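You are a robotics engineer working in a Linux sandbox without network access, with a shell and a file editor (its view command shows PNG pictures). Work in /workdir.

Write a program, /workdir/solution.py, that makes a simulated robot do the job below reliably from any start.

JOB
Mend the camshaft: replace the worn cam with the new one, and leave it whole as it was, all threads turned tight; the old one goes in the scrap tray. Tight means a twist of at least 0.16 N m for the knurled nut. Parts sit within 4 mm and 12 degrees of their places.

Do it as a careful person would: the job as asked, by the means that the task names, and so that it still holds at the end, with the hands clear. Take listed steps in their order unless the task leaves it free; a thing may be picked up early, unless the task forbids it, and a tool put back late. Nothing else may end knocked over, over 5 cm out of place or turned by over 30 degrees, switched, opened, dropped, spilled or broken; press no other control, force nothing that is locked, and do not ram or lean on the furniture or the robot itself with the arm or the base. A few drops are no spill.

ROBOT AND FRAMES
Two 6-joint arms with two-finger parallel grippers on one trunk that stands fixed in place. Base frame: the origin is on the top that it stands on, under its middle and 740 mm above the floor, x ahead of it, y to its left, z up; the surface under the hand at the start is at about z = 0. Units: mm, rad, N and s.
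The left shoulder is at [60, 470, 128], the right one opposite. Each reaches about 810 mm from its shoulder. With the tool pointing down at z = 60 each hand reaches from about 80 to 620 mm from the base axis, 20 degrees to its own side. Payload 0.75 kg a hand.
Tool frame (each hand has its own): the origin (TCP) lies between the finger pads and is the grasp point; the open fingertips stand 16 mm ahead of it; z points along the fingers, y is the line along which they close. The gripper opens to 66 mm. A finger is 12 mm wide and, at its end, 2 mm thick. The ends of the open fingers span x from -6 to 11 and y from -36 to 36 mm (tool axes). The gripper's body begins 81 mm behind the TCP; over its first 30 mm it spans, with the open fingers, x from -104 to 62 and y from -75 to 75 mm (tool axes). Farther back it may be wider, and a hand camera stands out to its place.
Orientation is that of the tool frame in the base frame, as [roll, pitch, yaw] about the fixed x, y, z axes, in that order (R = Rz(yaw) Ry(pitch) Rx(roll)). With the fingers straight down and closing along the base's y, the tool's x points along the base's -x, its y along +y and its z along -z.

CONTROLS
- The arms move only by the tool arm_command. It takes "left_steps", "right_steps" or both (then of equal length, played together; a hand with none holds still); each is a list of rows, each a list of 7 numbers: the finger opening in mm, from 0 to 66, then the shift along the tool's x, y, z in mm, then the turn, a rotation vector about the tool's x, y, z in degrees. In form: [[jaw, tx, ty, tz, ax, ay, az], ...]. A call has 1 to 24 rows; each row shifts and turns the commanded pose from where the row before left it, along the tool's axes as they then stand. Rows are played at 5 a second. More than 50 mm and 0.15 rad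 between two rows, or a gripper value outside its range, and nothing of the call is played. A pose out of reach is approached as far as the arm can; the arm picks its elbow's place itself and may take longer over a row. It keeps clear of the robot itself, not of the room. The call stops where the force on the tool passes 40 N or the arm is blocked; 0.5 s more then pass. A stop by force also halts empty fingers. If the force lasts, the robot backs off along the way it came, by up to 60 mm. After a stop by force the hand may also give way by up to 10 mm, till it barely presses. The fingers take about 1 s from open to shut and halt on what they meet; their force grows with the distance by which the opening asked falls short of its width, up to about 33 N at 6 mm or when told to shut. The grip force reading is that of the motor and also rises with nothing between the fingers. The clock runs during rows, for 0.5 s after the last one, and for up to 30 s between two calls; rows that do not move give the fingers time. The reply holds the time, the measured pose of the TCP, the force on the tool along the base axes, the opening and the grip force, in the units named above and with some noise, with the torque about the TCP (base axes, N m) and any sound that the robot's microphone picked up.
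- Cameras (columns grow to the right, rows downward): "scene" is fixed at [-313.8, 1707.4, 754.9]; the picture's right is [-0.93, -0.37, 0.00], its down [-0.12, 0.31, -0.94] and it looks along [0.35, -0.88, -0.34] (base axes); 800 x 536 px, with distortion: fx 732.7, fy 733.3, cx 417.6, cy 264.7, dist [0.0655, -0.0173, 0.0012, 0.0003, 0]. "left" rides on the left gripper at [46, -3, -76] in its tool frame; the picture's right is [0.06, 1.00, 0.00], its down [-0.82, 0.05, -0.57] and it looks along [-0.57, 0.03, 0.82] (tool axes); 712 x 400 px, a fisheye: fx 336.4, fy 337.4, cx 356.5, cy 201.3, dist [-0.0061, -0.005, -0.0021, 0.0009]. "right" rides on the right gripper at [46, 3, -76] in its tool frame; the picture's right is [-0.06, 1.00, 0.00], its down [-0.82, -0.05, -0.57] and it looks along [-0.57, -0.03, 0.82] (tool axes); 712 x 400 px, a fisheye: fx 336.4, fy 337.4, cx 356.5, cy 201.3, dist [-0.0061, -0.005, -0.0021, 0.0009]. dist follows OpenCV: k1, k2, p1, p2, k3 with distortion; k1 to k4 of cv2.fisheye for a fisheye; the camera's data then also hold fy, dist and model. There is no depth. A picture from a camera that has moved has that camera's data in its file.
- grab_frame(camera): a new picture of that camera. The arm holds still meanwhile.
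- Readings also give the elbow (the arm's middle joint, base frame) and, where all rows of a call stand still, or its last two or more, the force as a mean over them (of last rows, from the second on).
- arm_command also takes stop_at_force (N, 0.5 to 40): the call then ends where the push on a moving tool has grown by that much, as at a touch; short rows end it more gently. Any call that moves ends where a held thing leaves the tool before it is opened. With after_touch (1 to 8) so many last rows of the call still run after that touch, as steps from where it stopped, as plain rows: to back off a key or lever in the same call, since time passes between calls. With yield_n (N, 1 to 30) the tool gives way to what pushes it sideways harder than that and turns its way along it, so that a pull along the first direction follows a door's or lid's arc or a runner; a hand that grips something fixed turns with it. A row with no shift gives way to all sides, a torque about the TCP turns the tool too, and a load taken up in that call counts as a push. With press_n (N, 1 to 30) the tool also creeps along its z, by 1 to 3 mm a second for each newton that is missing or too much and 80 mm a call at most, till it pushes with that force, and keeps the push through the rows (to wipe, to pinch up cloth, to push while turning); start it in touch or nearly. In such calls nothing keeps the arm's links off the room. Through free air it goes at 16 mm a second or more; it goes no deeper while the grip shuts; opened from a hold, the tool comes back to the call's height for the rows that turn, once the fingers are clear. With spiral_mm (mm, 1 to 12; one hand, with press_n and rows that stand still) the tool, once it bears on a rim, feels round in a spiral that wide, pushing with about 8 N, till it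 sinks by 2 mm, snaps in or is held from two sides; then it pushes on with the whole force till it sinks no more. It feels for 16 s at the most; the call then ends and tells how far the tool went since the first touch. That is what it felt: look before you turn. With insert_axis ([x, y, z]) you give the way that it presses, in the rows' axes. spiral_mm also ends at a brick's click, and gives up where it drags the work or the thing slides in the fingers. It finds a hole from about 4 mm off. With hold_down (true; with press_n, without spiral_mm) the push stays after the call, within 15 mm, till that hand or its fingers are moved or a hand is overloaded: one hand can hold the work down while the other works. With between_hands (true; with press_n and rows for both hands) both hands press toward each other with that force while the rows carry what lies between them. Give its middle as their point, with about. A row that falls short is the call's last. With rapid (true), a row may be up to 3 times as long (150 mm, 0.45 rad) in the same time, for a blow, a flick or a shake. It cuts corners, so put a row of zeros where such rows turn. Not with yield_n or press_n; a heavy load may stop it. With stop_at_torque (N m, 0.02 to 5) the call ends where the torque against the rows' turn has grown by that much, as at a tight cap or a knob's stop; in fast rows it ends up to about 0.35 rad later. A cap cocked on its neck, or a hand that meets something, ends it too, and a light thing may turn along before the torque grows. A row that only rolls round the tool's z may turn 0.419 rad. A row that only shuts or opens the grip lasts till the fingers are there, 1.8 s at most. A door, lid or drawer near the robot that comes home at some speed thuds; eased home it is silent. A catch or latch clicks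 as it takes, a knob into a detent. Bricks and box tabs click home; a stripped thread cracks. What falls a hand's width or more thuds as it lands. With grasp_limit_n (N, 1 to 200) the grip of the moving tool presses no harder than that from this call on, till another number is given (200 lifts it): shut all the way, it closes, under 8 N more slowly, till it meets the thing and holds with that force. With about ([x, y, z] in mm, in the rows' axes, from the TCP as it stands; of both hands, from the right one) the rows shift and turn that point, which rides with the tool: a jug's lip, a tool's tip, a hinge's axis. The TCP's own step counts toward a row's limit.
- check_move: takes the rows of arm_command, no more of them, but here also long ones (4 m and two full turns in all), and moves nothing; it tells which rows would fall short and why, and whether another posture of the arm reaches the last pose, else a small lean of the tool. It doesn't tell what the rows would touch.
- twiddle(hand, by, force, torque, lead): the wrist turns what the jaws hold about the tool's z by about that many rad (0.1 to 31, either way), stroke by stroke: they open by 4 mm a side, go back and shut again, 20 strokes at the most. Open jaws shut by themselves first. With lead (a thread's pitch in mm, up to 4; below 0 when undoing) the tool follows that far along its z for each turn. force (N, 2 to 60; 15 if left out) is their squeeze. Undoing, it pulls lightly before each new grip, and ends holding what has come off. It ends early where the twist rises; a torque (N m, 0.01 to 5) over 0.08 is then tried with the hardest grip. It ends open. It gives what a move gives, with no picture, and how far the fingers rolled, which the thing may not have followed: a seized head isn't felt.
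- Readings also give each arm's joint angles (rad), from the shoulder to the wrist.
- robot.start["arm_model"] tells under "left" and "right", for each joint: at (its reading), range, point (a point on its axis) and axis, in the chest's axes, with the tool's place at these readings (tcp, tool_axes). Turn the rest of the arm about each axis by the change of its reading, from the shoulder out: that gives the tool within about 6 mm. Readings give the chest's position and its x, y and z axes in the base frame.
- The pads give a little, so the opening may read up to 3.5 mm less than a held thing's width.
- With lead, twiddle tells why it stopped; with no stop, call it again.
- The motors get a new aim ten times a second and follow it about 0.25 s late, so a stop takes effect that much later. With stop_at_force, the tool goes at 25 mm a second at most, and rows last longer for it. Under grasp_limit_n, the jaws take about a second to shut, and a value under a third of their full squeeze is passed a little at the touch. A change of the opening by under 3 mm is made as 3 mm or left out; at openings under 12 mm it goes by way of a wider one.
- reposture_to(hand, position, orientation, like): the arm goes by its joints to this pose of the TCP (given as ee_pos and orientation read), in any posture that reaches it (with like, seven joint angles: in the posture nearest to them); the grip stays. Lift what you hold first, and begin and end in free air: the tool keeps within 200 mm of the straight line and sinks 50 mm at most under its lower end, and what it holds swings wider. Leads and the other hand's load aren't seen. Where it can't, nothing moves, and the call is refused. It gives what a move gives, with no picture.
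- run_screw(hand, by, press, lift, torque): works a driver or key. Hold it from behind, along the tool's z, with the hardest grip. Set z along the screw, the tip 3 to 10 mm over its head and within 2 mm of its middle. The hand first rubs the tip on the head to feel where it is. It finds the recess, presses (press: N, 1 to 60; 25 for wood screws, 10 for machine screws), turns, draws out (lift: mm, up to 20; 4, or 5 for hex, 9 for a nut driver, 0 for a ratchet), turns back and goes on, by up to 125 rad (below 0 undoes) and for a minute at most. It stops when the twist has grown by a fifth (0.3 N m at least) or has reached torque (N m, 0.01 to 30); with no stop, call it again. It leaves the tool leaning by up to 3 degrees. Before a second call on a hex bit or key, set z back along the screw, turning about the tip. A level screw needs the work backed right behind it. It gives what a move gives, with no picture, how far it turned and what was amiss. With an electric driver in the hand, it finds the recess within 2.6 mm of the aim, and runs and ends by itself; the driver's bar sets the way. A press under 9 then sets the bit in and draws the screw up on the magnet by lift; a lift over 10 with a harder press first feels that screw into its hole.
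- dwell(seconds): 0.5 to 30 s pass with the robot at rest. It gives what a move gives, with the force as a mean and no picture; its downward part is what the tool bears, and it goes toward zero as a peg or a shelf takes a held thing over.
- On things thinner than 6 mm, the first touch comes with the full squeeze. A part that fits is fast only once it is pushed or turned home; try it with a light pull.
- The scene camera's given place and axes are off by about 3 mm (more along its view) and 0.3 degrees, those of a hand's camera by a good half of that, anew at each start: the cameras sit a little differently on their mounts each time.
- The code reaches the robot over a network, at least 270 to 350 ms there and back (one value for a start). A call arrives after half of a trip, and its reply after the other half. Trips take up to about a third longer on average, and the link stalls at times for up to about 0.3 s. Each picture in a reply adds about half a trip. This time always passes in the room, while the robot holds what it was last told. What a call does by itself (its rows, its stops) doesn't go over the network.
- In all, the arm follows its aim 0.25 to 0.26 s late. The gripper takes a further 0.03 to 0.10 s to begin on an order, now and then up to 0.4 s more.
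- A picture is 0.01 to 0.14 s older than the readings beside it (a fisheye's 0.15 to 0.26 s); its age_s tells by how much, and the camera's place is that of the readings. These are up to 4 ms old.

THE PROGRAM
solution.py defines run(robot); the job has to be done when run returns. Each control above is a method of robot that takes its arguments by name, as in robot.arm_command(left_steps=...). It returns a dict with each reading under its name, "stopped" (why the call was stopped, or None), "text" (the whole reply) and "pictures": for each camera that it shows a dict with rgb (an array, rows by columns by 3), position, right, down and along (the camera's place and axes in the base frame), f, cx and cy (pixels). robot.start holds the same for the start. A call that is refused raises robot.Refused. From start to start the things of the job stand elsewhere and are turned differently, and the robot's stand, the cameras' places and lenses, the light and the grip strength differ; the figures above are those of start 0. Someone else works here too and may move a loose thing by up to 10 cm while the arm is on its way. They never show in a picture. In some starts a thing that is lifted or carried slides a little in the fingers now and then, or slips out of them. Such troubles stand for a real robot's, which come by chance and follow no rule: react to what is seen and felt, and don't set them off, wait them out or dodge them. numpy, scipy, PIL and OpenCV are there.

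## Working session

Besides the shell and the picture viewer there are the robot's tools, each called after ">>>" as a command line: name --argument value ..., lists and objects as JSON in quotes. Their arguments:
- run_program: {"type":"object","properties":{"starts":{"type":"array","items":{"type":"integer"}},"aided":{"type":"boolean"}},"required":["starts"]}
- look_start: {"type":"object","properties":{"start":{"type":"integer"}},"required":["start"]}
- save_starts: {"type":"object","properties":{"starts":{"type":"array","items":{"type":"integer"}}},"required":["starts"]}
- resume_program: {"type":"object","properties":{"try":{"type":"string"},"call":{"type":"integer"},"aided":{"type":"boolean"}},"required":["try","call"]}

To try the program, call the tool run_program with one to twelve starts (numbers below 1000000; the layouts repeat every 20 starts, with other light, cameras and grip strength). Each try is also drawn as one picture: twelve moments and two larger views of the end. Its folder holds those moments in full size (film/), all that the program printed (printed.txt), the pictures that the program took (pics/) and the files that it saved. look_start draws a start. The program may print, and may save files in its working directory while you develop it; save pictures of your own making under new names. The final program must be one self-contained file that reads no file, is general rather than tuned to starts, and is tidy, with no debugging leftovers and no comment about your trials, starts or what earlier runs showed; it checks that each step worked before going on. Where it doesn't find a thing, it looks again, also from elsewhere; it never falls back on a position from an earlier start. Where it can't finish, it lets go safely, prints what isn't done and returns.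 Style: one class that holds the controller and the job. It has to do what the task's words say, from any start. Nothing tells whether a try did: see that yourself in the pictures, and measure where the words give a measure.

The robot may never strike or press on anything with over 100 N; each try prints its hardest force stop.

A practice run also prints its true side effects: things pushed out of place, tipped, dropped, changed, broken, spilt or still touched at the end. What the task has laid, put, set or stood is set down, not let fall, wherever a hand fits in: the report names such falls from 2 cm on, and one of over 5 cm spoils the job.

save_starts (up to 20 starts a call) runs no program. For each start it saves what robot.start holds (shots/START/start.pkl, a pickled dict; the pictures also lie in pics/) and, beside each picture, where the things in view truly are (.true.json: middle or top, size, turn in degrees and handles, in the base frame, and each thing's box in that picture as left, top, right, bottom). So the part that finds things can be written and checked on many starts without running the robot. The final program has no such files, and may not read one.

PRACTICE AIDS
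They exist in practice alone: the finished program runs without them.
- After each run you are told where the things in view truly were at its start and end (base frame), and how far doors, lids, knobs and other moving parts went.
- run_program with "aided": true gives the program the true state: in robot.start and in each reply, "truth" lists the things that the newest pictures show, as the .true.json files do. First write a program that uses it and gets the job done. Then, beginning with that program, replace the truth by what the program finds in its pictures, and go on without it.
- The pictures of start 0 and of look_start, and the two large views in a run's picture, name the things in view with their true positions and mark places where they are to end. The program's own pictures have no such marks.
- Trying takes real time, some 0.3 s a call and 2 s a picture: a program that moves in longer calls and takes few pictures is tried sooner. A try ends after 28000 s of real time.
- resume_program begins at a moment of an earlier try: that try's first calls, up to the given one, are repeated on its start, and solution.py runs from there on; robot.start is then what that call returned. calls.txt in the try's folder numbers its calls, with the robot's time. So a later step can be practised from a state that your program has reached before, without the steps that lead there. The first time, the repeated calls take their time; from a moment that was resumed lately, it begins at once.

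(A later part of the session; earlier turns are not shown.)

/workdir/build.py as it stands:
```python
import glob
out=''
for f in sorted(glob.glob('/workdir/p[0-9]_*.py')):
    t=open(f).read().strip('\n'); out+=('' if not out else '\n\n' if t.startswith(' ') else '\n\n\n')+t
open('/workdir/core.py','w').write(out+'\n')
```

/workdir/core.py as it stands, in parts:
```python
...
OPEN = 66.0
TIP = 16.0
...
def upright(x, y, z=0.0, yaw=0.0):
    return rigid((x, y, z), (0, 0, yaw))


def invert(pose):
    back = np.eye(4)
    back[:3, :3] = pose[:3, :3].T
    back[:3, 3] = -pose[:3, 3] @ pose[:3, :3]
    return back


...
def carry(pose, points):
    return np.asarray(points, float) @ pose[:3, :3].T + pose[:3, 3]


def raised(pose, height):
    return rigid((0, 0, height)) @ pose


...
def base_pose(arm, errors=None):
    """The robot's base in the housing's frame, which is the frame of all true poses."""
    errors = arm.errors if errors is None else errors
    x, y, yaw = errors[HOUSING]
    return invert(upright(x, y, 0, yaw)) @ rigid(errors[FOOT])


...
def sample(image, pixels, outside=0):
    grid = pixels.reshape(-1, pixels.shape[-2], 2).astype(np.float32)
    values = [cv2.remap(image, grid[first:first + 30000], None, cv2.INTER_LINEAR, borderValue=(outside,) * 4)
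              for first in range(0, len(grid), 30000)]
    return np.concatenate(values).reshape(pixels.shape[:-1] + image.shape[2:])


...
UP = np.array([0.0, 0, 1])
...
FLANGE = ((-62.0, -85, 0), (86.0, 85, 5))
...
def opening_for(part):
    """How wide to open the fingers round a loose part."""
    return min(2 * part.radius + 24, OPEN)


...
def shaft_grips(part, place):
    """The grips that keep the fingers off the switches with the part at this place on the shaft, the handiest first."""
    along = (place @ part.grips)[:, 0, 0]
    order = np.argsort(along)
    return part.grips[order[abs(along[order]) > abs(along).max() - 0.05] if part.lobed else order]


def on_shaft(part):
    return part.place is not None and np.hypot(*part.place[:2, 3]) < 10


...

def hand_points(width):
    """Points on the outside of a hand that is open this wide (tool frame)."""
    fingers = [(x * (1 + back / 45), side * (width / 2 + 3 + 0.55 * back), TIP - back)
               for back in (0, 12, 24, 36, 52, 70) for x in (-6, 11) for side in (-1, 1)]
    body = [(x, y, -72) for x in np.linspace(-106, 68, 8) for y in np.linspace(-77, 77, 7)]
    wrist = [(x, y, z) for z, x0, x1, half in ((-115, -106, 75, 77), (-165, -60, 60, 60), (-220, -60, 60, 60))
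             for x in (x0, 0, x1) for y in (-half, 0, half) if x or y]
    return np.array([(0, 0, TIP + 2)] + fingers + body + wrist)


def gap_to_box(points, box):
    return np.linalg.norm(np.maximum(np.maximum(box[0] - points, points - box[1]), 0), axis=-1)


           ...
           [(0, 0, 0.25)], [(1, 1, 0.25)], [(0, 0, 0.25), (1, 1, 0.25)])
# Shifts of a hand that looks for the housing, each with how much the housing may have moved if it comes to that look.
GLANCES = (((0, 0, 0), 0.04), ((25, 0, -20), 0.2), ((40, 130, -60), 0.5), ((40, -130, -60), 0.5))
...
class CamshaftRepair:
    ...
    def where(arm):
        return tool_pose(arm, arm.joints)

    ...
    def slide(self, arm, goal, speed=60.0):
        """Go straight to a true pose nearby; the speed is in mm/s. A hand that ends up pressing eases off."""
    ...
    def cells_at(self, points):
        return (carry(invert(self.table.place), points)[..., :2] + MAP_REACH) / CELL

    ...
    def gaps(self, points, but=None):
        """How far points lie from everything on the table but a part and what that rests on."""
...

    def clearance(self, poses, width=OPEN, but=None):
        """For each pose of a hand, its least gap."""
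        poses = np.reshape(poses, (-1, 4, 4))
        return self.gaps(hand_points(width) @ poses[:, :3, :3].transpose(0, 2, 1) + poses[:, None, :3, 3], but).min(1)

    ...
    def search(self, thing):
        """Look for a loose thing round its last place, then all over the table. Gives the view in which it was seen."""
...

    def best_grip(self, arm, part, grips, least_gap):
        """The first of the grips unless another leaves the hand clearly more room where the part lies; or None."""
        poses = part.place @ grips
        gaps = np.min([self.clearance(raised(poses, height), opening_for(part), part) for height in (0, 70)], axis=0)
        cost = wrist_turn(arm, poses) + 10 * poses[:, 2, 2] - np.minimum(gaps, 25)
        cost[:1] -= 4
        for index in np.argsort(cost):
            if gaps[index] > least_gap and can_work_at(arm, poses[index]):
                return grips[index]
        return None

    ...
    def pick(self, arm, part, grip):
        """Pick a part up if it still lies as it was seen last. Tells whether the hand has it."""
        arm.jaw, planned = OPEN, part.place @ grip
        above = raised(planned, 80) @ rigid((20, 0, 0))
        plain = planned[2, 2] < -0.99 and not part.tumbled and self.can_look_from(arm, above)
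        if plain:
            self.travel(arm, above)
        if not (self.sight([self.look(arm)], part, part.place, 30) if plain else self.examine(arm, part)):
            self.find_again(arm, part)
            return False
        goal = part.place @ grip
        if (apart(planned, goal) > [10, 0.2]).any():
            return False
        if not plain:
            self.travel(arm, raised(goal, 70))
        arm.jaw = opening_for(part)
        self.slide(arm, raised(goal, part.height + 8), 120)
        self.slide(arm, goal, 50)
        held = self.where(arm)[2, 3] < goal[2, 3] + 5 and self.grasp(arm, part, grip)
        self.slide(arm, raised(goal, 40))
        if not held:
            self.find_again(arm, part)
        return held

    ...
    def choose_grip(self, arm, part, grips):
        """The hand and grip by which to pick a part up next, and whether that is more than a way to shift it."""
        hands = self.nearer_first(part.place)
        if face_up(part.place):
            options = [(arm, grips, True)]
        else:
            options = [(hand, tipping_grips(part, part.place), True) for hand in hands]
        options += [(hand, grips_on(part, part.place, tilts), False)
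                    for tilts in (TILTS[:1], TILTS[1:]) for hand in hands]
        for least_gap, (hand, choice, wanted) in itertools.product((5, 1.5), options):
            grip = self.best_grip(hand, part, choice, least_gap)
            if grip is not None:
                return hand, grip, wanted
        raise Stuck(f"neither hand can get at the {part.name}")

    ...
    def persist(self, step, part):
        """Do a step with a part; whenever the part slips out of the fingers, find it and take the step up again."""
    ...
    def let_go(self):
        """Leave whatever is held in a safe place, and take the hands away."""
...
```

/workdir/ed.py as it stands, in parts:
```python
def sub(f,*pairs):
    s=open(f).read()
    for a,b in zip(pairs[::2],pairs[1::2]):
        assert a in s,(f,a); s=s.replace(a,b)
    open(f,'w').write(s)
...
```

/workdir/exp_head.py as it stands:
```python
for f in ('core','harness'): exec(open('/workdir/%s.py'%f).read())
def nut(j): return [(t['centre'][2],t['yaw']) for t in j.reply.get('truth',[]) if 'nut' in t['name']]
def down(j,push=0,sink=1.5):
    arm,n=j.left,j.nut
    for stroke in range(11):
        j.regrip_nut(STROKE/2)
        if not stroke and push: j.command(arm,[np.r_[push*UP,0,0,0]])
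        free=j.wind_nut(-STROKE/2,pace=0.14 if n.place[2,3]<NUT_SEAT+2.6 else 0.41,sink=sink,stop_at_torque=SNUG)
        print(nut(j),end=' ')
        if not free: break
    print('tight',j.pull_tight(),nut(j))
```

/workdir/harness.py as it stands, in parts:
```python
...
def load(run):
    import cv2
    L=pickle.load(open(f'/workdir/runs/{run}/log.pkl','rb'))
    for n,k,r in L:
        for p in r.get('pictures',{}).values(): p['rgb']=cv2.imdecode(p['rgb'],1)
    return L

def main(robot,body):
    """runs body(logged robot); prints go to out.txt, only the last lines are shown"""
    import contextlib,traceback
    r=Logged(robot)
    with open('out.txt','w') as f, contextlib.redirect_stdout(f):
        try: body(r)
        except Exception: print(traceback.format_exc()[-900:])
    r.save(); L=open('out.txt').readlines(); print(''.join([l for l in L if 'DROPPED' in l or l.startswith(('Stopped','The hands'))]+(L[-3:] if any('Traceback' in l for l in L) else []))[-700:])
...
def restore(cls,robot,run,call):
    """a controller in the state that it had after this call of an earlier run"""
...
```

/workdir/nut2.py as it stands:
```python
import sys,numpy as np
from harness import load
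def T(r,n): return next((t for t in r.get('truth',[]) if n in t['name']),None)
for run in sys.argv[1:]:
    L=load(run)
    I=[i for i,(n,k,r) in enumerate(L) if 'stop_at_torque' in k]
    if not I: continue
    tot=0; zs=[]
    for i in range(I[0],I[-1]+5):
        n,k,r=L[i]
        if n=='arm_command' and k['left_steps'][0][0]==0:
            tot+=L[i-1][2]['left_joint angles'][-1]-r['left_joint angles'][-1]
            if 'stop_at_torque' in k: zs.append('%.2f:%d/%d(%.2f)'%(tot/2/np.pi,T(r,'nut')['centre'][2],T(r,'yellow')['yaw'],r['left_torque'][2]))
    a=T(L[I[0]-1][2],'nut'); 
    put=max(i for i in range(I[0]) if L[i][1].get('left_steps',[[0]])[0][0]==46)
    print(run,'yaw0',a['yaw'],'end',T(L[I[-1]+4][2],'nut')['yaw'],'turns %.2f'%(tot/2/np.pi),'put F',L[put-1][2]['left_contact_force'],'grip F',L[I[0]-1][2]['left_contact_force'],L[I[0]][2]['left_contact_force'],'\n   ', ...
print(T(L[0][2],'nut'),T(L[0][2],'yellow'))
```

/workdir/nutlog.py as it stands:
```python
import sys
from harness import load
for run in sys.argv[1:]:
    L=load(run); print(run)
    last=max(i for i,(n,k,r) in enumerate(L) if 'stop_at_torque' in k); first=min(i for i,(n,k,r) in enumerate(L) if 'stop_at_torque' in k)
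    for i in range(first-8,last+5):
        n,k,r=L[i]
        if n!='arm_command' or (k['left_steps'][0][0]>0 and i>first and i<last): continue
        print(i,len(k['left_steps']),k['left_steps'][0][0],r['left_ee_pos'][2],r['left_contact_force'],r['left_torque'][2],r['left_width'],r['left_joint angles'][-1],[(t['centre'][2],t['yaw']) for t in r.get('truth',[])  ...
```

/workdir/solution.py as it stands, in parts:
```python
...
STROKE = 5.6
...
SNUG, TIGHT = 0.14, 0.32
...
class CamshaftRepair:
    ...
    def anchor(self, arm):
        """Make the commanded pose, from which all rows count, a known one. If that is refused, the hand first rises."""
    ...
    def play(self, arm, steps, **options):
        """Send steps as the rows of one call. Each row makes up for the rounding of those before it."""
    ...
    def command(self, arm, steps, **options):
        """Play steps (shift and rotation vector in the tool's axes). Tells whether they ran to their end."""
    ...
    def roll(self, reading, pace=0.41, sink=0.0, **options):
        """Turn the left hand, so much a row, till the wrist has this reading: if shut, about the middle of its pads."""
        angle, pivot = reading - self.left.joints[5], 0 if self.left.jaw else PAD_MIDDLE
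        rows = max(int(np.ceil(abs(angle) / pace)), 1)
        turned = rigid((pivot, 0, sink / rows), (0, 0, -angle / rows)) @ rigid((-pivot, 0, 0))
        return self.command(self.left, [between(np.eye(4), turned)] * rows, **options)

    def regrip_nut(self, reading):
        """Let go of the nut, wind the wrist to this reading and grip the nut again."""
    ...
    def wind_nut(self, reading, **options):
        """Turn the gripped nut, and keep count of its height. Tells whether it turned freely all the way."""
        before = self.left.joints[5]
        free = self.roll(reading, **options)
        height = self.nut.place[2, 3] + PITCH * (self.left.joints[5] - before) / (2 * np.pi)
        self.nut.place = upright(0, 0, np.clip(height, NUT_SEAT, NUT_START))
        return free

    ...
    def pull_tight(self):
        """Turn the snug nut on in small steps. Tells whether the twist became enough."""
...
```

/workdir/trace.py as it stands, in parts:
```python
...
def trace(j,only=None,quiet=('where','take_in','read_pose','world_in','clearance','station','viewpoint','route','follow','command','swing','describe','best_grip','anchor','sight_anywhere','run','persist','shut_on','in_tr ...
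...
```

```bash
cd /workdir && cat > t36.py <<'E'
import sys,glob,re,os
os.environ['OMP_NUM_THREADS']=os.environ['OPENBLAS_NUM_THREADS']='1'
for f in ('core','harness'): exec(open('/workdir/%s.py'%f).read())
class R: start={}; Refused=Exception
import functools
first_start=functools.lru_cache(None)(first_start)
rng=np.random.default_rng(1); bad=[]; tot=0
for d in sorted(sum([glob.glob('runs/%s_*/out.txt'%a) for a in sys.argv[2:]],[])):
    run=d.split('/')[1]; seen=set()
    for m in re.finditer(r'#(\d+) \d+s +fetch (left|right) (.*) arr',open(d).read()):
        call,hand,name=int(m[1])-1,m[2],m[3]
        if name in seen: continue
        seen.add(name); j=restore(CamshaftRepair,R(),run,call); part=next(t for t in j.things if getattr(t,'name','')==name); old=part.place
        if old is None or on_shaft(part): continue
        if name=='new cam': part.seat=j.worn.seat
        grips=part.grips if name=='worn cam' else shaft_grips(part,part.seat)
        for _ in range(14):
            a=rng.uniform(0,6.3); part.place=upright(*(rng.uniform(50,104)*np.array([np.cos(a),np.sin(a)])))@old
            if j.gaps(part.place[:3,3][None]+UP*5,part)[0]<part.radius+15 or gap_to_box(part.place[:3,3],FLANGE)<part.radius+15: continue
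            tot+=1
            try: j.choose_grip(getattr(j,hand),part,grips)
            except Stuck:
                room=sample(j.table.room,j.cells_at(part.place[:3,3][None])[...,::-1])[0]
                bad.append((run,call,name,part.place)); print(run,name,'base',carry(invert(base_pose(j.left)),part.place[:3,3])[:2].round(),'hous',part.place[:2,3].round(),'room %.0f'%room,flush=True)
print(len(bad),'of',tot); pickle.dump(bad,open(sys.argv[1],'wb'))
E
(python3 t36.py bad1.pkl 045 > b1.txt 2>&1 &) ; timeout 560 python3 t36.py bad2.pkl 054 > b2.txt 2>&1; sleep 10; cat b1.txt b2.txt
```

```text
045_start8301 worn cam base [395.  82.] hous [257.  44.] room 52
045_start8301 worn cam base [288.  83.] hous [150.  45.] room 64
045_start8809 lower spacer base [363. 238.] hous [ 64. 141.] room 37
045_start8809 lower spacer base [342. 215.] hous [ 42. 118.] room 63
045_start8912 new cam base [92. 26.] hous [-103.  -65.] room 302
045_start9405 worn cam base [139.  14.] hous [-104.   26.] room 258
6 of 763
054_start9541 worn cam base [422.  55.] hous [285.  16.] room 78
054_start9541 worn cam base [386.  93.] hous [249.  54.] room 44
054_start9541 worn cam base [375.  72.] hous [237.  33.] room 65
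054_start9541 green cam base [27. 93.] hous [-111.   55.] room 281
054_start9625 worn cam base [102.  16.] hous [-140.   27.] room 295
054_start9625 worn cam base [98. 35.] hous [-144.   47.] room 295
054_start9667 new cam base [444.  23.] hous [149. -61.] room 172
7 of 775
```

```bash
cd /workdir && python3 nut2.py 054 057; python3 - <<'E'
import pickle,glob
for run in ('054_start9520','054_start9562','057_start12606'):
    L=pickle.load(open(f'runs/{run}/log.pkl','rb'))
    I=[i for i,(n,k,r) in enumerate(L) if 'stop_at_torque' in k]
    print(run, [t for t in L[0][2]['truth'] if 'nut' in t['name']])
    last=None
    for i in range(I[0]-22,len(L)):
        r=L[i][2]; T=r.get('truth',[])
        s=' '.join('%s:%g'%(t['name'][:3],t['centre'][2]) for t in T if 'centre' in t and 100<t['centre'][2]<200 and 'chart' not in t['name'] and 'nut' not in t['name'])
        if s!=last: print('  ',i,i-I[0],s,[t['centre'][2] for t in T if 'nut' in t['name']]); last=s
E
```

```text
054_start9520 [{'name': 'knurled nut', 'centre': [245.0, 90.0, 165.0], 'size': [34.0, 34.0, 17.0], 'yaw': -90.0, 'tilt': 0, 'foot_top_z': [156.0, 173.0]}]
   323 -22 new:107 cam:117 gre:128 cam:138 yel:149 [48.0]
   326 -19 new:107 gre:128 yel:149 [195.0]
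054_start9562 [{'name': 'knurled nut', 'centre': [295.0, 90.0, 165.0], 'size': [34.0, 34.0, 17.0], 'yaw': -90.0, 'tilt': 0, 'foot_top_z': [156.0, 173.0]}]
   345 -22 new:107 cam:117 gre:128 cam:138 yel:149 [193.0]
   398 31 new:107 cam:118 gre:128 cam:139 yel:149 [165.0]
057_start12606 [{'name': 'knurled nut', 'centre': [295.0, 90.0, 165.0], 'size': [34.0, 34.0, 17.0], 'yaw': -90.0, 'tilt': 0, 'foot_top_z': [156.0, 173.0]}]
   372 -22 new:107 cam:117 gre:128 cam:138 yel:149 [197.0]Traceback (most recent call last):
  File "/workdir/nut2.py", line 5, in <module>
    L=load(run)
  File "/workdir/harness.py", line 21, in load
    L=pickle.load(open(f'/workdir/runs/{run}/log.pkl','rb'))
                  ~~~~^^^^^^^^^^^^^^^^^^^^^^^^^^^^^^^^^^^^^
FileNotFoundError: [Errno 2] No such file or directory: '/workdir/runs/054/log.pkl'
```

```bash
cd /workdir && python3 nutlog.py 054 057 2>&1 | cut -c1-200; python3 - <<'E'
import pickle,glob
for run in ('054_start9562','057_start12606'):
    L=pickle.load(open(f'runs/{run}/log.pkl','rb'))
    I=[i for i,(n,k,r) in enumerate(L) if 'stop_at_torque' in k]
    print(run)
    for i in range(I[-3],len(L)):
        n,k,r=L[i]; T=r.get('truth',[]); st=k.get('left_steps',[[0]*7])
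        if st[0][0]: continue
        print('  ',i,n[:4],len(st),st[0][6],[(t['centre'][2],t['yaw']) for t in T if 'nut' in t['name']],[t['centre'][2] for t in T if 'spacer' in t['name'] and t['centre'][2]>100],'T',r['left_torque'][2],'F',r['left_contact_force'][2],'q',r['left_joint angles'][-1],'z',r['left_ee_pos'][2],(r['stopped'] or '')[:20],[l for l in r['text'].split('\n') if 'sound' in l or 'heard' in l])
E
```

```text
Traceback (most recent call last):
  File "/workdir/nutlog.py", line 4, in <module>
    L=load(run); print(run)
  File "/workdir/harness.py", line 21, in load
    L=pickle.load(open(f'/workdir/runs/{run}/log.pkl','rb'))
                  ~~~~^^^^^^^^^^^^^^^^^^^^^^^^^^^^^^^^^^^^^
FileNotFoundError: [Errno 2] No such file or directory: '/workdir/runs/054/log.pkl'
054_start9562
   411 arm_ 24 8.0 [(164.0, -8.0)] [118.0, 139.0] T 0.03 F 0.7 q -0.552 z 178.8  []
   412 arm_ 16 8.0 [(163.0, -137.0)] [118.0, 139.0] T 0.09 F 4.6 q -2.784 z 178.3  []
   417 arm_ 1 0.0 [(163.0, -137.0)] [118.0, 139.0] T 0.0 F 0.7 q 2.791 z 179.6  []
   418 arm_ 24 8.01 [(163.0, -150.0)] [118.0, 139.0] T -0.21 F 1.2 q 2.546 z 179.5 stopped in row 3 (le []
   419 repo 1 0 [(163.0, -150.0)] [118.0, 139.0] T 0.03 F -0.1 q 2.55 z 179.5  []
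   420 arm_ 1 2.86 [(163.0, -151.0)] [118.0, 139.0] T 0.24 F -0.8 q 2.524 z 179.5  []
   421 arm_ 1 2.86 [(163.0, -153.0)] [118.0, 139.0] T 0.29 F -0.7 q 2.477 z 179.5  []
   422 arm_ 1 2.86 [(163.0, -153.0)] [118.0, 139.0] T 0.22 F 0.8 q 2.424 z 179.6  []
   423 arm_ 1 2.86 [(163.0, -153.0)] [118.0, 139.0] T 0.15 F -0.6 q 2.363 z 179.5  []
   424 arm_ 1 2.86 [(163.0, -153.0)] [118.0, 139.0] T 0.16 F -0.2 q 2.311 z 179.5  []
   425 arm_ 1 2.86 [(163.0, -154.0)] [118.0, 139.0] T 0.26 F 0.5 q 2.281 z 179.7  []
   426 arm_ 1 2.86 [(163.0, -156.0)] [118.0, 139.0] T 0.33 F -2.4 q 2.232 z 179.7  []
   431 arm_ 1 0.0 [(163.0, -156.0)] [118.0, 139.0] T -0.03 F 0.9 q 2.8 z 180.0  []
   432 arm_ 1 2.86 [(163.0, -156.0)] [118.0, 139.0] T 0.28 F -0.9 q 2.78 z 180.0  []
   433 arm_ 1 2.86 [(163.0, -157.0)] [118.0, 139.0] T 0.38 F 1.2 q 2.742 z 180.1  []
057_start12606
   425 arm_ 16 8.01 [(165.0, 135.0)] [117.0, 138.0] T 0.0 F 6.0 q -2.786 z 177.8  []
   430 arm_ 1 0.0 [(165.0, 135.0)] [117.0, 138.0] T 0.01 F 0.9 q 2.786 z 176.2  []
   431 arm_ 24 8.0 [(165.0, -56.0)] [117.0, 138.0] T 0.05 F -0.1 q -0.552 z 175.9  []
   432 arm_ 16 8.0 [(165.0, -104.0)] [117.0, 138.0] T -0.25 F 3.5 q -1.529 z 175.7 stopped in row 8 (le []
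   433 repo 1 0 [(165.0, -104.0)] [117.0, 138.0] T -0.01 F -0.4 q -1.529 z 175.7  []
   434 arm_ 1 2.86 [(165.0, -105.0)] [117.0, 138.0] T 0.29 F -0.4 q -1.548 z 175.7  []
   435 arm_ 1 2.86 [(165.0, -108.0)] [117.0, 138.0] T 0.3 F 0.3 q -1.592 z 175.8  []
   436 arm_ 1 2.86 [(165.0, -110.0)] [117.0, 138.0] T 0.34 F 2.4 q -1.639 z 175.8  []
   441 arm_ 1 0.0 [(165.0, -110.0)] [117.0, 138.0] T -0.01 F -0.4 q 2.749 z 176.7  []
   442 arm_ 1 2.86 [(165.0, -110.0)] [117.0, 138.0] T 0.26 F 0.4 q 2.735 z 176.7  []
   443 arm_ 1 2.86 [(165.0, -110.0)] [117.0, 138.0] T 0.25 F -1.1 q 2.674 z 176.7  []
   444 arm_ 1 2.86 [(165.0, -110.0)] [117.0, 138.0] T 0.11 F -0.5 q 2.615 z 176.8  []
   445 arm_ 1 2.86 [(165.0, -110.0)] [117.0, 138.0] T 0.14 F -0.5 q 2.569 z 176.8  []
   446 arm_ 1 2.86 [(165.0, -111.0)] [117.0, 138.0] T 0.33 F -0.1 q 2.532 z 176.8  []
```

```bash
cd /workdir && cat > t37.py <<'E'
import pickle,glob,sys,numpy as np
for d in sorted(sum([glob.glob('runs/%s_*/log.pkl'%a) for a in sys.argv[1:]],[])):
    L=pickle.load(open(d,'rb'))
    I=[i for i,(n,k,r) in enumerate(L) if 'stop_at_torque' in k]
    if not I: continue
    tot=0; last=None; ev=[]; ls=None
    for i in range(max(I[0]-14,0),len(L)):
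        n,k,r=L[i]; T=r.get('truth',[]); t=[t for t in T if 'nut' in t['name']]
        if not t: continue
        y=t[0]['yaw']; st=k.get('left_steps'); big=st and st[0][0]==0 and abs(st[0][6])>5
        if last is not None and i>=I[0]: tot+=(last-y)%360 if big and (last-y)%360<345 else (last-y+180)%360-180
        last=y
        s=[int(u['centre'][2]) for u in T if 'spacer' in u['name'] and u['centre'][2]>100]
        if s and s!=ls: ev.append('%d@%d/z%d:%s'%(i-I[0],tot,t[0]['centre'][2],s)); ls=s
    pre=[(int(t['centre'][2]),int(t['yaw']),t['tilt']) for i in range(I[0]-12,I[0]) for t in L[i][2].get('truth',[]) if 'nut' in t['name']]
    pre=[p for k,p in enumerate(pre) if k==0 or p!=pre[k-1]]
    print(d.split('/')[1],'END',int(tot),int(t[0]['centre'][2]) if t else None,' '.join(ev),pre)
E
python3 t37.py 054 057 045 047
```

```text
045_start8301 END 2818 163 -14@0/z172:[117] 37@2116/z166:[118] [(172, -147, 0)]
045_start8403 END 2158 165  [(172, -156, 0), (172, -154, 0)]
045_start8504 END 2157 165 -14@0/z172:[117, 138] [(172, -157, 0), (172, -156, 0)]
045_start8605 END 2156 165 -14@0/z172:[117, 138] [(172, 141, 0)]
045_start8708 END 2425 165  [(172, -153, 0), (172, -151, 0)]
045_start8809 END 2155 165 -14@0/z172:[117, 138] [(172, -161, 0), (172, -160, 0)]
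045_start8912 END 2156 165 -14@0/z172:[138] [(172, 160, 0)]
045_start9013 END 2574 163 -14@0/z172:[117, 138] 38@2230/z164:[118, 139] [(172, -164, 0), (172, -162, 0)]
045_start9115 END 2156 165 -14@0/z172:[117, 138] [(172, 135, 0)]
045_start9216 END 2158 165 -14@0/z172:[138] [(172, -165, 0)]
045_start9318 END 2163 165 -14@0/z172:[117, 138] [(172, -148, 0), (172, -147, 0)]
045_start9405 END 2157 165 -14@0/z172:[117, 138] [(172, -156, 0)]
047_start10505 END 2159 165 -14@0/z172:[117, 138] [(172, 162, 0)]
047_start9425 END 2377 165 -14@0/z172:[117, 138] [(172, -157, 0)]
047_start9445 END 2160 165 -14@0/z172:[117, 138] [(172, 157, 0)]
047_start9466 END 2160 165 -14@0/z172:[117] [(172, -159, 0)]
047_start9487 END 2155 165 -14@0/z172:[117, 138] [(172, -158, 0)]
047_start9508 END 2216 165 -14@0/z172:[117, 138] [(172, -145, 0), (172, -144, 0)]
054_start9520 END 2570 163  [(172, -108, 0)]
054_start9541 END 2589 163 -14@0/z172:[117, 138] 37@2105/z165:[118, 139] [(172, -118, 0)]
054_start9562 END 2571 163 -14@0/z172:[117, 138] 31@1917/z165:[118, 139] [(172, -106, 0)]
054_start9583 END 2157 165 -14@0/z172:[117, 138] [(172, -117, 0)]
054_start9604 END 2176 165 -14@0/z172:[117] [(172, -106, 0)]
054_start9625 END 2573 163 -14@0/z172:[117, 138] 37@2109/z165:[118, 139] [(172, -115, 0)]
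054_start9646 END 2575 163 -14@0/z172:[117, 138] 37@2110/z165:[118, 139] [(172, -117, 0)]
054_start9667 END 2573 163 -14@0/z172:[117, 138] 37@2109/z165:[118, 139] [(172, -114, 0)]
054_start9688 END 2159 165 -14@0/z172:[117, 138] [(172, -105, 0)]
054_start9709 END 2157 165 -14@0/z172:[117] [(172, -106, 0), (172, -105, 0)]
054_start9730 END 2588 163 -14@0/z172:[117, 138] 37@2110/z165:[118, 139] [(172, -107, 0), (172, -106, 0)]
054_start9751 END 2571 163 -14@0/z172:[117, 138] 35@2108/z165:[118, 139] [(172, -117, 0), (172, -118, 0)]
057_start12606 END 2160 165 -14@0/z172:[117, 138] [(172, -111, 0)]
```

```bash
cd /workdir && cat > exp_body.py <<'E'
def sp(j): return [int(t['centre'][2]) for t in j.reply.get('truth',[]) if 'spacer' in t['name'] and t['centre'][2]>100]
def run(robot):
    j=restore(CamshaftRepair,robot,RUN,CALL); arm,n=j.left,j.nut
    j.anchor(arm)
    j.regrip_nut(-STROKE/2); out=[]
    for k in range(8):
        j.roll(arm.joints[5]+0.05); out.append('%.2f/%d'%(j.reply['left_torque'][2],nut(j)[0][1]))
    print('undo',' '.join(out),sp(j))
    for push,sink in ((0,1.5),(8,1.5),(-5,0),(0,1.5)):
        for k in range(3):
            j.regrip_nut(-STROKE/2); j.wind_nut(STROKE/2); print(nut(j)[0][0],sp(j),end=' ')
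        print('| push',push,end=' ')
        for stroke in range(7):
            j.regrip_nut(STROKE/2)
            if push: j.command(arm,[np.r_[push*UP,0,0,0]])
            free=j.wind_nut(-STROKE/2,pace=0.14,sink=sink,stop_at_torque=SNUG)
            print(nut(j)[0][0],sp(j),j.reply['left_contact_force'][2],end=' ')
            if not free: break
        print('tight',j.pull_tight(),nut(j))
E
(cat exp_head.py; echo "RUN,CALL='054_start9562',433"; cat exp_body.py) > solution.py
```

```text
(no output)
```

>>> resume_program --try "054_start9562" --call 433 --aided true

```text
start 9562: the program ran to its end; ended at 1228 s after 183 calls; force stops 0; side effects: cs nut is still touched; picture: runs/058_start9562/film.png
truly, at the start (base frame, mm): blue cam middle [291.0, 90.0, 65.0], turned -90.0 degrees; cam spacer middle [295.0, 90.0, 76.0], turned -90.0 degrees; white cam middle [297.0, 94.0, 86.0], turned 150.0 degrees; cam spacer middle [295.0, 90.0, 97.0], turned -90.0 degrees; new cam middle [116.0, -59.0, 6.0], turned 70.0 degrees; cam spacer middle [295.0, 90.0, 117.0], turned -90.0 degrees; green cam middle [293.0, 94.0, 128.0], turned -150.0 degrees; yellow cam middle [293.0, 87.0, 149.0], turned -30.0 degrees; knurled nut middle [295.0, 90.0, 165.0], turned -90.0 degrees; worn cam middle [297.0, 87.0, 107.0], turned 30.0 degrees; scrap tray top [347.0, -124.0, 4.0], turned -108.0 degrees; cam switch housing middle [307.0, 90.0, 85.0], turned -90.0 degrees; scrap tray middle [347.0, -124.0, 18.0], turned -108.0 degrees
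truly, at the end (base frame, mm): blue cam middle [290.0, 92.0, 65.0], turned -90.0 degrees; cam spacer middle [294.0, 92.0, 76.0], turned -90.0 degrees; white cam middle [296.0, 95.0, 86.0], turned 150.0 degrees; cam spacer middle [294.0, 92.0, 97.0], turned -90.0 degrees; new cam middle [296.0, 88.0, 107.0], turned 30.0 degrees; cam spacer middle [294.0, 92.0, 117.0], turned -97.0 degrees; green cam middle [292.0, 95.0, 128.0], turned -151.0 degrees; yellow cam middle [291.0, 88.0, 149.0], turned -32.0 degrees; knurled nut middle [294.0, 92.0, 165.0], turned -104.0 degrees; worn cam middle [348.0, -125.0, 10.0], turned 71.0 degrees; scrap tray top [347.0, -124.0, 4.0], turned -108.0 degrees; cam switch housing middle [306.0, 92.0, 85.0], turned -90.0 degrees; scrap tray middle [347.0, -124.0, 18.0], turned -108.0 degrees; timing chart middle [499.0, 444.0, 133.0], turned -83.0 degrees
undo -0.25/-156 -0.24/-154 -0.16/-151 -0.20/-148 -0.13/-145 -0.16/-142 -0.11/-139 -0.09/-136 [118]
164.0 [118] 165.0 [118] 167.0 [117] | push 0 165.0 [117] 1.3 165.0 [117] 0.6 tight True [(165.0, -102.0)]
166.0 [117] 167.0 [117] 168.0 [117] | push 8 167.0 [117] 6.9 166.0 [117] 4.4 165.0 [117] 0.8 tight True [(165.0, -101.0)]
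166.0 [118] 167.0 [117] 168.0 [117] | push -5 167.0 [117] -3.0 166.0 [118] 0.4 165.0 [118] -5.9 163.0 [118] 2.3 163.0 [118] 1.7 tight True [(163.0, -158.0)]
164.0 [118] 165.0 [118] 166.0 [117] | push 0 165.0 [117] 4.6 165.0 [117] 0.1 tight True [(165.0, -104.0)]
```

```bash
cd /workdir && grep -n "regrip_nut" runs/057_start12606/out.txt | head -2; cat > exp_body.py <<'E'
def sp(j): return [int(t['centre'][2]) for t in j.reply.get('truth',[]) if 'spacer' in t['name'] and t['centre'][2]>100]
def run(robot):
    j=restore(CamshaftRepair,robot,RUN,CALL); arm,n=j.left,j.nut
    j.anchor(arm)
    def prof(sign,count,push=0):
        j.regrip_nut(-sign*1.0); out=[]
        if push: j.command(arm,[np.r_[push*UP,0,0,0]])
        for k in range(count):
            j.roll(arm.joints[5]+sign*0.06); out.append('%.2f/%d'%(j.reply['left_torque'][2],nut(j)[0][1]))
        print('undo' if sign>0 else 'do',push,' '.join(out),nut(j)[0][0],sp(j))
    print(nut(j),sp(j))
    prof(1,9); prof(-1,14); prof(-1,5,-6); prof(1,12)
    for push,sink in ((-5,0),(4,1.5),(-5,0),(4,1.5)):
        for k in range(3):
            j.regrip_nut(-STROKE/2); j.wind_nut(STROKE/2); print(nut(j)[0][0],sp(j),end=' ')
        print('| push',push,end=' ')
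        for stroke in range(7):
            j.regrip_nut(STROKE/2)
            if push: j.command(arm,[np.r_[push*UP,0,0,0]])
            free=j.wind_nut(-STROKE/2,pace=0.14,sink=sink,stop_at_torque=SNUG)
            print(nut(j)[0][0],sp(j),j.reply['left_contact_force'][2],end=' ')
            if not free: break
        print('tight',j.pull_tight(),nut(j))
E
C=$(grep -m1 "regrip_nut" runs/057_start12606/out.txt | sed 's/^#\([0-9]*\).*/\1/'); C=$((C-1)); echo $C; (cat exp_head.py; echo "RUN,CALL='057_start12606',$C"; cat exp_body.py) > solution.py
```

```text
32:#35       regrip_nut -2.8 -> None 
34:#41       regrip_nut -2.8 -> None 
34
```

>>> resume_program --try "057_start12606" --call 34 --aided true

```text
start 12606: the program ran to its end; ended at 542 s after 245 calls; force stops 0; side effects: cs nut is still touched; picture: runs/059_start12606/film.png
truly, at the start (base frame, mm): blue cam middle [291.0, 90.0, 65.0], turned -90.0 degrees; cam spacer middle [295.0, 90.0, 76.0], turned -90.0 degrees; white cam middle [297.0, 93.0, 86.0], turned 150.0 degrees; cam spacer middle [295.0, 90.0, 97.0], turned -90.0 degrees; new cam middle [156.0, -110.0, 6.0], turned -67.0 degrees; cam spacer middle [295.0, 90.0, 117.0], turned -90.0 degrees; green cam middle [293.0, 93.0, 128.0], turned -150.0 degrees; cam spacer middle [295.0, 90.0, 138.0], turned -90.0 degrees; yellow cam middle [293.0, 87.0, 149.0], turned -30.0 degrees; knurled nut middle [295.0, 90.0, 165.0], turned -90.0 degrees; worn cam middle [297.0, 87.0, 107.0], turned 30.0 degrees; scrap tray top [456.0, -100.0, 4.0], turned -77.0 degrees; cam switch housing middle [307.0, 90.0, 85.0], turned -90.0 degrees; scrap tray middle [456.0, -100.0, 18.0], turned -77.0 degrees; timing chart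 middle [457.0, 429.0, 133.0], turned -76.0 degrees
truly, at the end (base frame, mm): blue cam middle [291.0, 90.0, 65.0], turned -90.0 degrees; cam spacer middle [295.0, 90.0, 76.0], turned -90.0 degrees; white cam middle [297.0, 94.0, 86.0], turned 150.0 degrees; cam spacer middle [295.0, 90.0, 97.0], turned -90.0 degrees; new cam middle [156.0, -110.0, 6.0], turned -67.0 degrees; cam spacer middle [295.0, 90.0, 117.0], turned -90.0 degrees; green cam middle [293.0, 94.0, 128.0], turned -150.0 degrees; cam spacer middle [295.0, 90.0, 138.0], turned -90.0 degrees; yellow cam middle [293.0, 87.0, 149.0], turned -30.0 degrees; knurled nut middle [295.0, 90.0, 165.0], turned -81.0 degrees; worn cam middle [297.0, 87.0, 107.0], turned 30.0 degrees; scrap tray top [456.0, -100.0, 4.0], turned -77.0 degrees; cam switch housing middle [307.0, 90.0, 85.0], turned -90.0 degrees; scrap tray middle [456.0, -100.0, 18.0], turned -77.0 degrees; timing chart middle [457.0, 429.0, 133.0], turned -76.0 degrees
[(165.0, -90.0)] [117, 138]
undo 0 -0.25/-90 -0.17/-90 -0.11/-90 -0.32/-89 -0.36/-86 -0.31/-83 -0.29/-79 -0.24/-76 -0.21/-72 165.0 [117, 138]
do 0 0.23/-74 0.27/-77 0.25/-80 0.37/-83 0.32/-87 0.38/-90 0.50/-90 0.39/-90 0.35/-90 0.22/-90 0.16/-90 0.22/-90 0.42/-90 0.61/-90 165.0 [117, 138]
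do -6 0.23/-90 0.17/-90 0.09/-90 0.34/-90 0.53/-90 165.0 [117, 138]
undo 0 -0.26/-90 -0.16/-90 -0.08/-90 -0.31/-89 -0.33/-87 -0.34/-84 -0.28/-80 -0.25/-76 -0.15/-72 -0.16/-68 -0.12/-65 -0.07/-61 165.0 [117, 138]
166.0 [117, 138] 167.0 [117, 138] 168.0 [117, 138] | push -5 167.0 [117, 138] -2.5 166.0 [117, 138] -1.8 165.0 [117, 138] -0.9 165.0 [117, 138] 0.6 tight True [(165.0, -83.0)]
166.0 [117, 138] 167.0 [117, 138] 168.0 [117, 138] | push 4 167.0 [117, 138] 8.2 166.0 [117, 138] 7.8 165.0 [117, 138] -0.8 tight True [(165.0, -86.0)]
166.0 [117, 138] 167.0 [117, 138] 168.0 [117, 138] | push -5 167.0 [117, 138] -0.9 166.0 [117, 138] -5.1 165.0 [117, 138] -0.1 tight True [(165.0, -86.0)]
166.0 [117, 138] 167.0 [117, 138] 168.0 [117, 138] | push 4 167.0 [117, 138] 9.4 166.0 [117, 138] 7.6 165.0 [117, 138] 0.9 tight True [(165.0, -81.0)]
```

```bash
cd /workdir && cat > t38.py <<'E'
import pickle,glob,sys,collections
C=collections.Counter()
for d in sorted(sum([glob.glob('runs/%s_*/log.pkl'%a) for a in sys.argv[1:]],[])):
    L=pickle.load(open(d,'rb')); seq=[]
    B=[t for t in L[0][2]['truth'] if 'white' in t['name'] or 'blue' in t['name']][0]['centre']
    for i,(n,k,r) in enumerate(L):
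        if r.get('left_finger_force',0)>8 and not 'stop_at_torque' in k: continue
        T=[t for t in r.get('truth',[]) if 'centre' in t and abs(t['centre'][0]-B[0])<15 and abs(t['centre'][1]-B[1])<15 and 100<t['centre'][2]<175]
        s=' '.join('%s%d'%(t['name'][0],t['centre'][2]) for t in sorted(T,key=lambda t:t['centre'][2]) if 'nut' not in t['name'])+(' N' if any('nut' in t['name'] for t in T) else '')
        if s not in seq: seq.append(s)
    C.update(seq)
for s,c in sorted(C.items()): print(c,s)
E
python3 t38.py 054 | awk '$1>=2'
```

```text
12 
12 n107
2 n107 c117 g128
11 n107 c117 g128 c138
12 n107 c117 g128 c138 y149
9 n107 c117 g128 c138 y149 N
2 n107 c117 g128 y149
2 n107 c117 g128 y149 N
12 n107 c118
12 n107 c118 g128
7 n107 c118 g128 c139 y149 N
12 w107
10 w107 c117 g128 c138
12 w107 c117 g128 c138 y149
8 w107 c117 g128 c138 y149 N
2 w107 c117 g128 y149 N
12 w107 c118
12 w107 c118 g128
3 w107 g128
3 w107 g128 c138
3 w107 g128 y149
3 w107 g128 y149 N
```

```bash
cd /workdir && cat > exp_body.py <<'E'
def sp(j): return [int(t['centre'][2]) for t in j.reply.get('truth',[]) if 'spacer' in t['name'] and t['centre'][2]>100]
def run(robot):
    j=restore(CamshaftRepair,robot,RUN,CALL); arm,n=j.left,j.nut
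    S=dict(a=410.0,y=nut(j)[0][1],s=sp(j)); play=j.play
    def p(arm,steps,**o):
        play(arm,steps,**o); y=nut(j)[0][1]; S['a']+=(S['y']-y+180)%360-180; S['y']=y
        if sp(j)!=S['s']:
            S['s']=sp(j); print('%s@%d jaw%d turn%.1f F%.0f;'%(S['s'],S['a'],arm.jaw,sum(s[5] for s in steps),j.reply['left_contact_force'][2]),end=' ')
    j.play=p; j.anchor(arm)
    def go(target,push):
        while abs(S['a']-target)>15:
            sign=1 if target<S['a'] else -1
            j.regrip_nut(-sign*2.6)
            if push: j.command(arm,[np.r_[push*UP,0,0,0]])
            for k in range(5):
                d=min(np.radians(abs(S['a']-target)),1.04)
                if d<0.26: break
                j.wind_nut(arm.joints[5]+sign*d,pace=0.2,sink=-sign*0.2)
    go(-650,0); print()
    for push in (0,8,-5,0,8,-5):
        print('push',push,end=': '); go(-50,push); print('| up',end=' '); go(-650,push); print()
E
(cat exp_head.py; echo "RUN,CALL='054_start9562',433"; cat exp_body.py) > solution.py
```

```text
(no output)
```

>>> resume_program --try "054_start9562" --call 433 --aided true

```text
start 9562: the program ran to its end; ended at 1355 s after 293 calls; force stops 0; side effects: cs nut is still touched; picture: runs/060_start9562/film.png
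truly, at the start (base frame, mm): blue cam middle [291.0, 90.0, 65.0], turned -90.0 degrees; cam spacer middle [295.0, 90.0, 76.0], turned -90.0 degrees; white cam middle [297.0, 94.0, 86.0], turned 150.0 degrees; cam spacer middle [295.0, 90.0, 97.0], turned -90.0 degrees; new cam middle [116.0, -59.0, 6.0], turned 70.0 degrees; cam spacer middle [295.0, 90.0, 117.0], turned -90.0 degrees; green cam middle [293.0, 94.0, 128.0], turned -150.0 degrees; yellow cam middle [293.0, 87.0, 149.0], turned -30.0 degrees; knurled nut middle [295.0, 90.0, 165.0], turned -90.0 degrees; worn cam middle [297.0, 87.0, 107.0], turned 30.0 degrees; scrap tray top [347.0, -124.0, 4.0], turned -108.0 degrees; cam switch housing middle [307.0, 90.0, 85.0], turned -90.0 degrees; scrap tray middle [347.0, -124.0, 18.0], turned -108.0 degrees
truly, at the end (base frame, mm): blue cam middle [290.0, 91.0, 65.0], turned -90.0 degrees; cam spacer middle [294.0, 91.0, 76.0], turned -90.0 degrees; white cam middle [296.0, 95.0, 86.0], turned 150.0 degrees; cam spacer middle [294.0, 91.0, 97.0], turned -90.0 degrees; new cam middle [296.0, 88.0, 107.0], turned 30.0 degrees; cam spacer middle [294.0, 91.0, 117.0], turned -97.0 degrees; green cam middle [292.0, 94.0, 128.0], turned -150.0 degrees; yellow cam middle [292.0, 88.0, 149.0], turned -31.0 degrees; knurled nut middle [294.0, 91.0, 167.0], turned -177.0 degrees; worn cam middle [348.0, -125.0, 10.0], turned 71.0 degrees; scrap tray top [347.0, -124.0, 4.0], turned -108.0 degrees; cam switch housing middle [306.0, 91.0, 85.0], turned -90.0 degrees; scrap tray middle [347.0, -124.0, 18.0], turned -108.0 degrees; timing chart middle [499.0, 444.0, 133.0], turned -83.0 degrees
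[117]@-541 jaw0 turn-1.0 F0; 
push 0: | up 
push 8: | up 
push -5: | up 
push 0: | up 
push 8: | up [118]@-122 jaw0 turn-1.0 F4; [117]@-542 jaw0 turn-1.0 F3; 
push -5: | up
```

```bash
cd /workdir && cp core.py solution.py && cat > t39.py <<'E'
import sys,os,functools
os.environ['OMP_NUM_THREADS']=os.environ['OPENBLAS_NUM_THREADS']='1'
for f in ('core','harness'): exec(open('/workdir/%s.py'%f).read())
class R: start={}; Refused=Exception
first_start=functools.lru_cache(None)(first_start)
bad=[('057_start12606',237,'lower spacer',upright(57,125))]+pickle.load(open('bad1.pkl','rb'))+pickle.load(open('bad2.pkl','rb'))
hp=hand_points; oo=opening_for
for run,call,name,place in bad:
    j=restore(CamshaftRepair,R(),run,call); part=next(t for t in j.things if getattr(t,'name','')==name); part.place=place
    if name=='new cam': part.seat=j.worn.seat
    grips=part.grips if name=='worn cam' else shaft_grips(part,part.seat); out=[]
    for slim in (0.9,0.8,0.7,0.6):
        hand_points=lambda w: hp(w)*np.where(hp(w)[:,2:]<-60,[slim,slim,1],1)
        try:
            h,g,w=j.choose_grip(j.right if name=='worn cam' else j.left,part,grips); out.append('%s %.0f %s'%(h.hand[0],np.degrees(np.arcsin((place@g)[2,0])),'W' if w else 's'))
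        except Stuck: out.append('-')
    print(run,name,place[:2,3].round(),out,flush=True)
E
python3 t39.py
```

```text
057_start12606 lower spacer [ 57. 125.] ['-', 'l 0 W', 'l 0 W', 'l 0 W']
045_start8301 worn cam [257.  44.] ['-', '-', 'l 15 s', 'l 15 s']
045_start8301 worn cam [150.  45.] ['r 39 s', 'l 27 s', 'l 27 s', 'l 27 s']
045_start8809 lower spacer [ 64. 141.] ['l -39 s', 'l 15 s', 'l 15 s', 'l 15 s']
045_start8809 lower spacer [ 42. 118.] ['-', '-', 'l -15 s', 'l 0 W']
045_start8912 new cam [-103.  -65.] ['-', '-', '-', 'l 0 s']
045_start9405 worn cam [-104.   26.] ['-', 'r 0 W', 'l -15 s', 'l -15 s']
054_start9541 worn cam [285.  16.] ['l -39 s', 'l -39 s', 'l 0 s', 'l 0 s']
054_start9541 worn cam [249.  54.] ['-', '-', '-', '-']
054_start9541 worn cam [237.  33.] ['r -39 s', 'r -39 s', 'l 15 s', 'l 15 s']
054_start9541 green cam [-111.   55.] ['-', '-', '-', '-']
054_start9625 worn cam [-140.   27.] ['l -27 s', 'l 15 s', 'r 0 W', 'r 0 W']
054_start9625 worn cam [-144.   47.] ['l 15 s', 'l 15 s', 'l 15 s', 'r 0 W']
054_start9667 new cam [149. -61.] ['-', 'l -15 s', 'l -15 s', 'l -15 s']
```

```bash
cd /workdir && python3 - <<'E'
import cv2,glob,numpy as np
fs=sorted(glob.glob('runs/056_start12606/film/*'))
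print(fs[:3],len(fs))
a=cv2.imread(fs[0]); b=cv2.imread(fs[5]); c=cv2.imread(fs[8]); print(a.shape)
cv2.imwrite('m1.png',np.hstack([cv2.resize((255*(x[y0:y0+260,x0:x0+260]/255.)**0.6).astype('uint8'),None,fx=1.6,fy=1.6,interpolation=cv2.INTER_CUBIC) for x,x0,y0 in ((b,430,80),(b,240,80),(c,170,130))]))
E
```

```text
['runs/056_start12606/film/00_0s.png', 'runs/056_start12606/film/01_21s.png', 'runs/056_start12606/film/02_52s.png'] 12
(400, 640, 3)
```

View /workdir/m1.png

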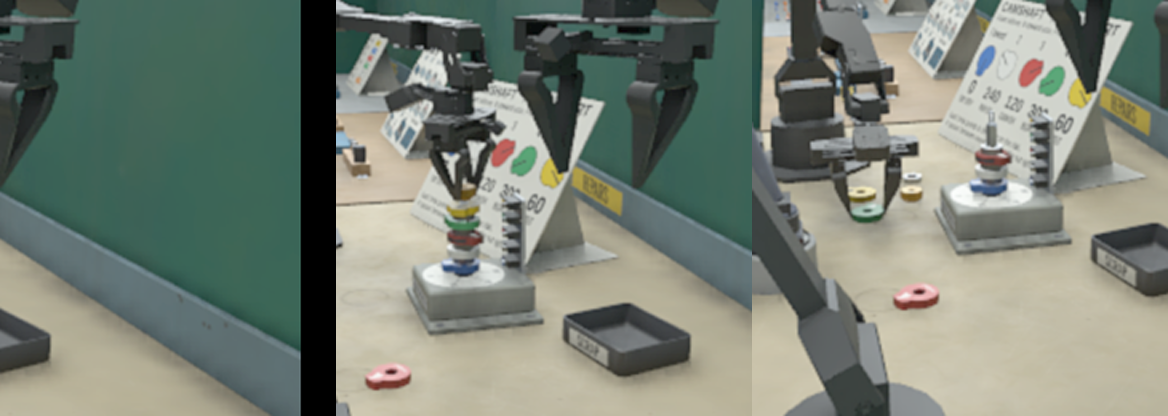

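```bash
cd /workdir && cat ed.py; python3 - <<'E'
from ed import sub
import glob
def where(s): return [f for f in sorted(glob.glob('p[0-9]_*.py')) if s in open(f).read()][0]
def S(a,b): sub(where(a),a,b)
S('''def hand_points(width):
    """Points on the outside of a hand that is open this wide (tool frame)."""''',
'''def hand_points(width, bulk):
    """Points on the outside of a hand that is open this wide (tool frame). `bulk` scales the box round its body."""''')
S('''    return np.array([(0, 0, TIP + 2)] + fingers + body + wrist)''',
'''    return np.vstack([(0, 0, TIP + 2), fingers, np.multiply(body + wrist, (bulk, bulk, 1))])''')
S('''    def clearance(self, poses, width=OPEN, but=None):
        """For each pose of a hand, its least gap."""
        poses = np.reshape(poses, (-1, 4, 4))
        return self.gaps(hand_points(width) @ poses[:, :3, :3].transpose(0, 2, 1) + poses[:, None, :3, 3], but).min(1)''',
'''    def clearance(self, poses, width=OPEN, but=None, bulk=1.0):
        """For each pose of a hand, its least gap."""
        poses = np.reshape(poses, (-1, 4, 4))
        points = hand_points(width, bulk) @ poses[:, :3, :3].transpose(0, 2, 1) + poses[:, None, :3, 3]
        return self.gaps(points, but).min(1)''')
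S('''    def best_grip(self, arm, part, grips, least_gap):''','''    def best_grip(self, arm, part, grips, least_gap, bulk):''')
S('''        poses = part.place @ grips
        gaps = np.min([self.clearance(raised(poses, height), opening_for(part), part) for height in (0, 70)], axis=0)''',
'''        poses, width = part.place @ grips, opening_for(part)
        gaps = np.min([self.clearance(raised(poses, height), width, part, bulk) for height in (0, 70)], axis=0)''')
S('''        for least_gap, (hand, choice, wanted) in itertools.product((5, 1.5), options):
            grip = self.best_grip(hand, part, choice, least_gap)''',
'''        for squeeze, (hand, choice, wanted) in itertools.product(SQUEEZES, options):
            grip = self.best_grip(hand, part, choice, *squeeze)''')
S('''# Shifts of a hand that looks for the housing''','''# Ever tighter places to grip in: the least gap to keep, and the share of the box round the hand's body to reckon with.
SQUEEZES = ((5, 1.0), (1.5, 1.0), (1.5, 0.8), (1.5, 0.7), (1.5, 0.6))
# Shifts of a hand that looks for the housing''')
S('''        self.slide(arm, raised(goal, part.height + 8), 120)
''','''        cramped = self.clearance(goal, arm.jaw, part)[0] < 5
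        self.slide(arm, raised(goal, part.height + 8), 40 if cramped else 120)
''')
E
python3 build.py; python3 lint.py | head -3; cat > solution.py <<'E'
for f in ('core','harness','trace'): exec(open('/workdir/%s.py'%f).read())
def run(robot): main(robot,body)
def body(r):
    j=restore(CamshaftRepair,r,'057_start12606',237); trace(j)
    for a in (j.left,j.right): j.anchor(a)
    at=lambda x,y,yaw: upright(x-295,y-90,0,np.radians(yaw+90))
    j.new.place=j.new.seat
    j.nut.place=at(204,240,0); Y,U,G,Lo=j.upper_parts
    Y.place,U.place,G.place,Lo.place=at(126,271,-121),at(219,330,0),at(132,182,150),at(352,215,0)
    for p in (Y,G): j.search(p)
    j.persist(j.mount,Lo); j.let_go()
E
```

```text
def sub(f,*pairs):
    s=open(f).read()
    for a,b in zip(pairs[::2],pairs[1::2]):
        assert a in s,(f,a); s=s.replace(a,b)
    open(f,'w').write(s)
def between_marks(f,a,b,new):
    s=open(f).read(); i=s.index(a); k=s.index(b,i) if b else len(s); open(f,'w').write(s[:i]+new+s[k:])
unused local tray_patches eye
unused local finger_outline eye
unused def __init__
```

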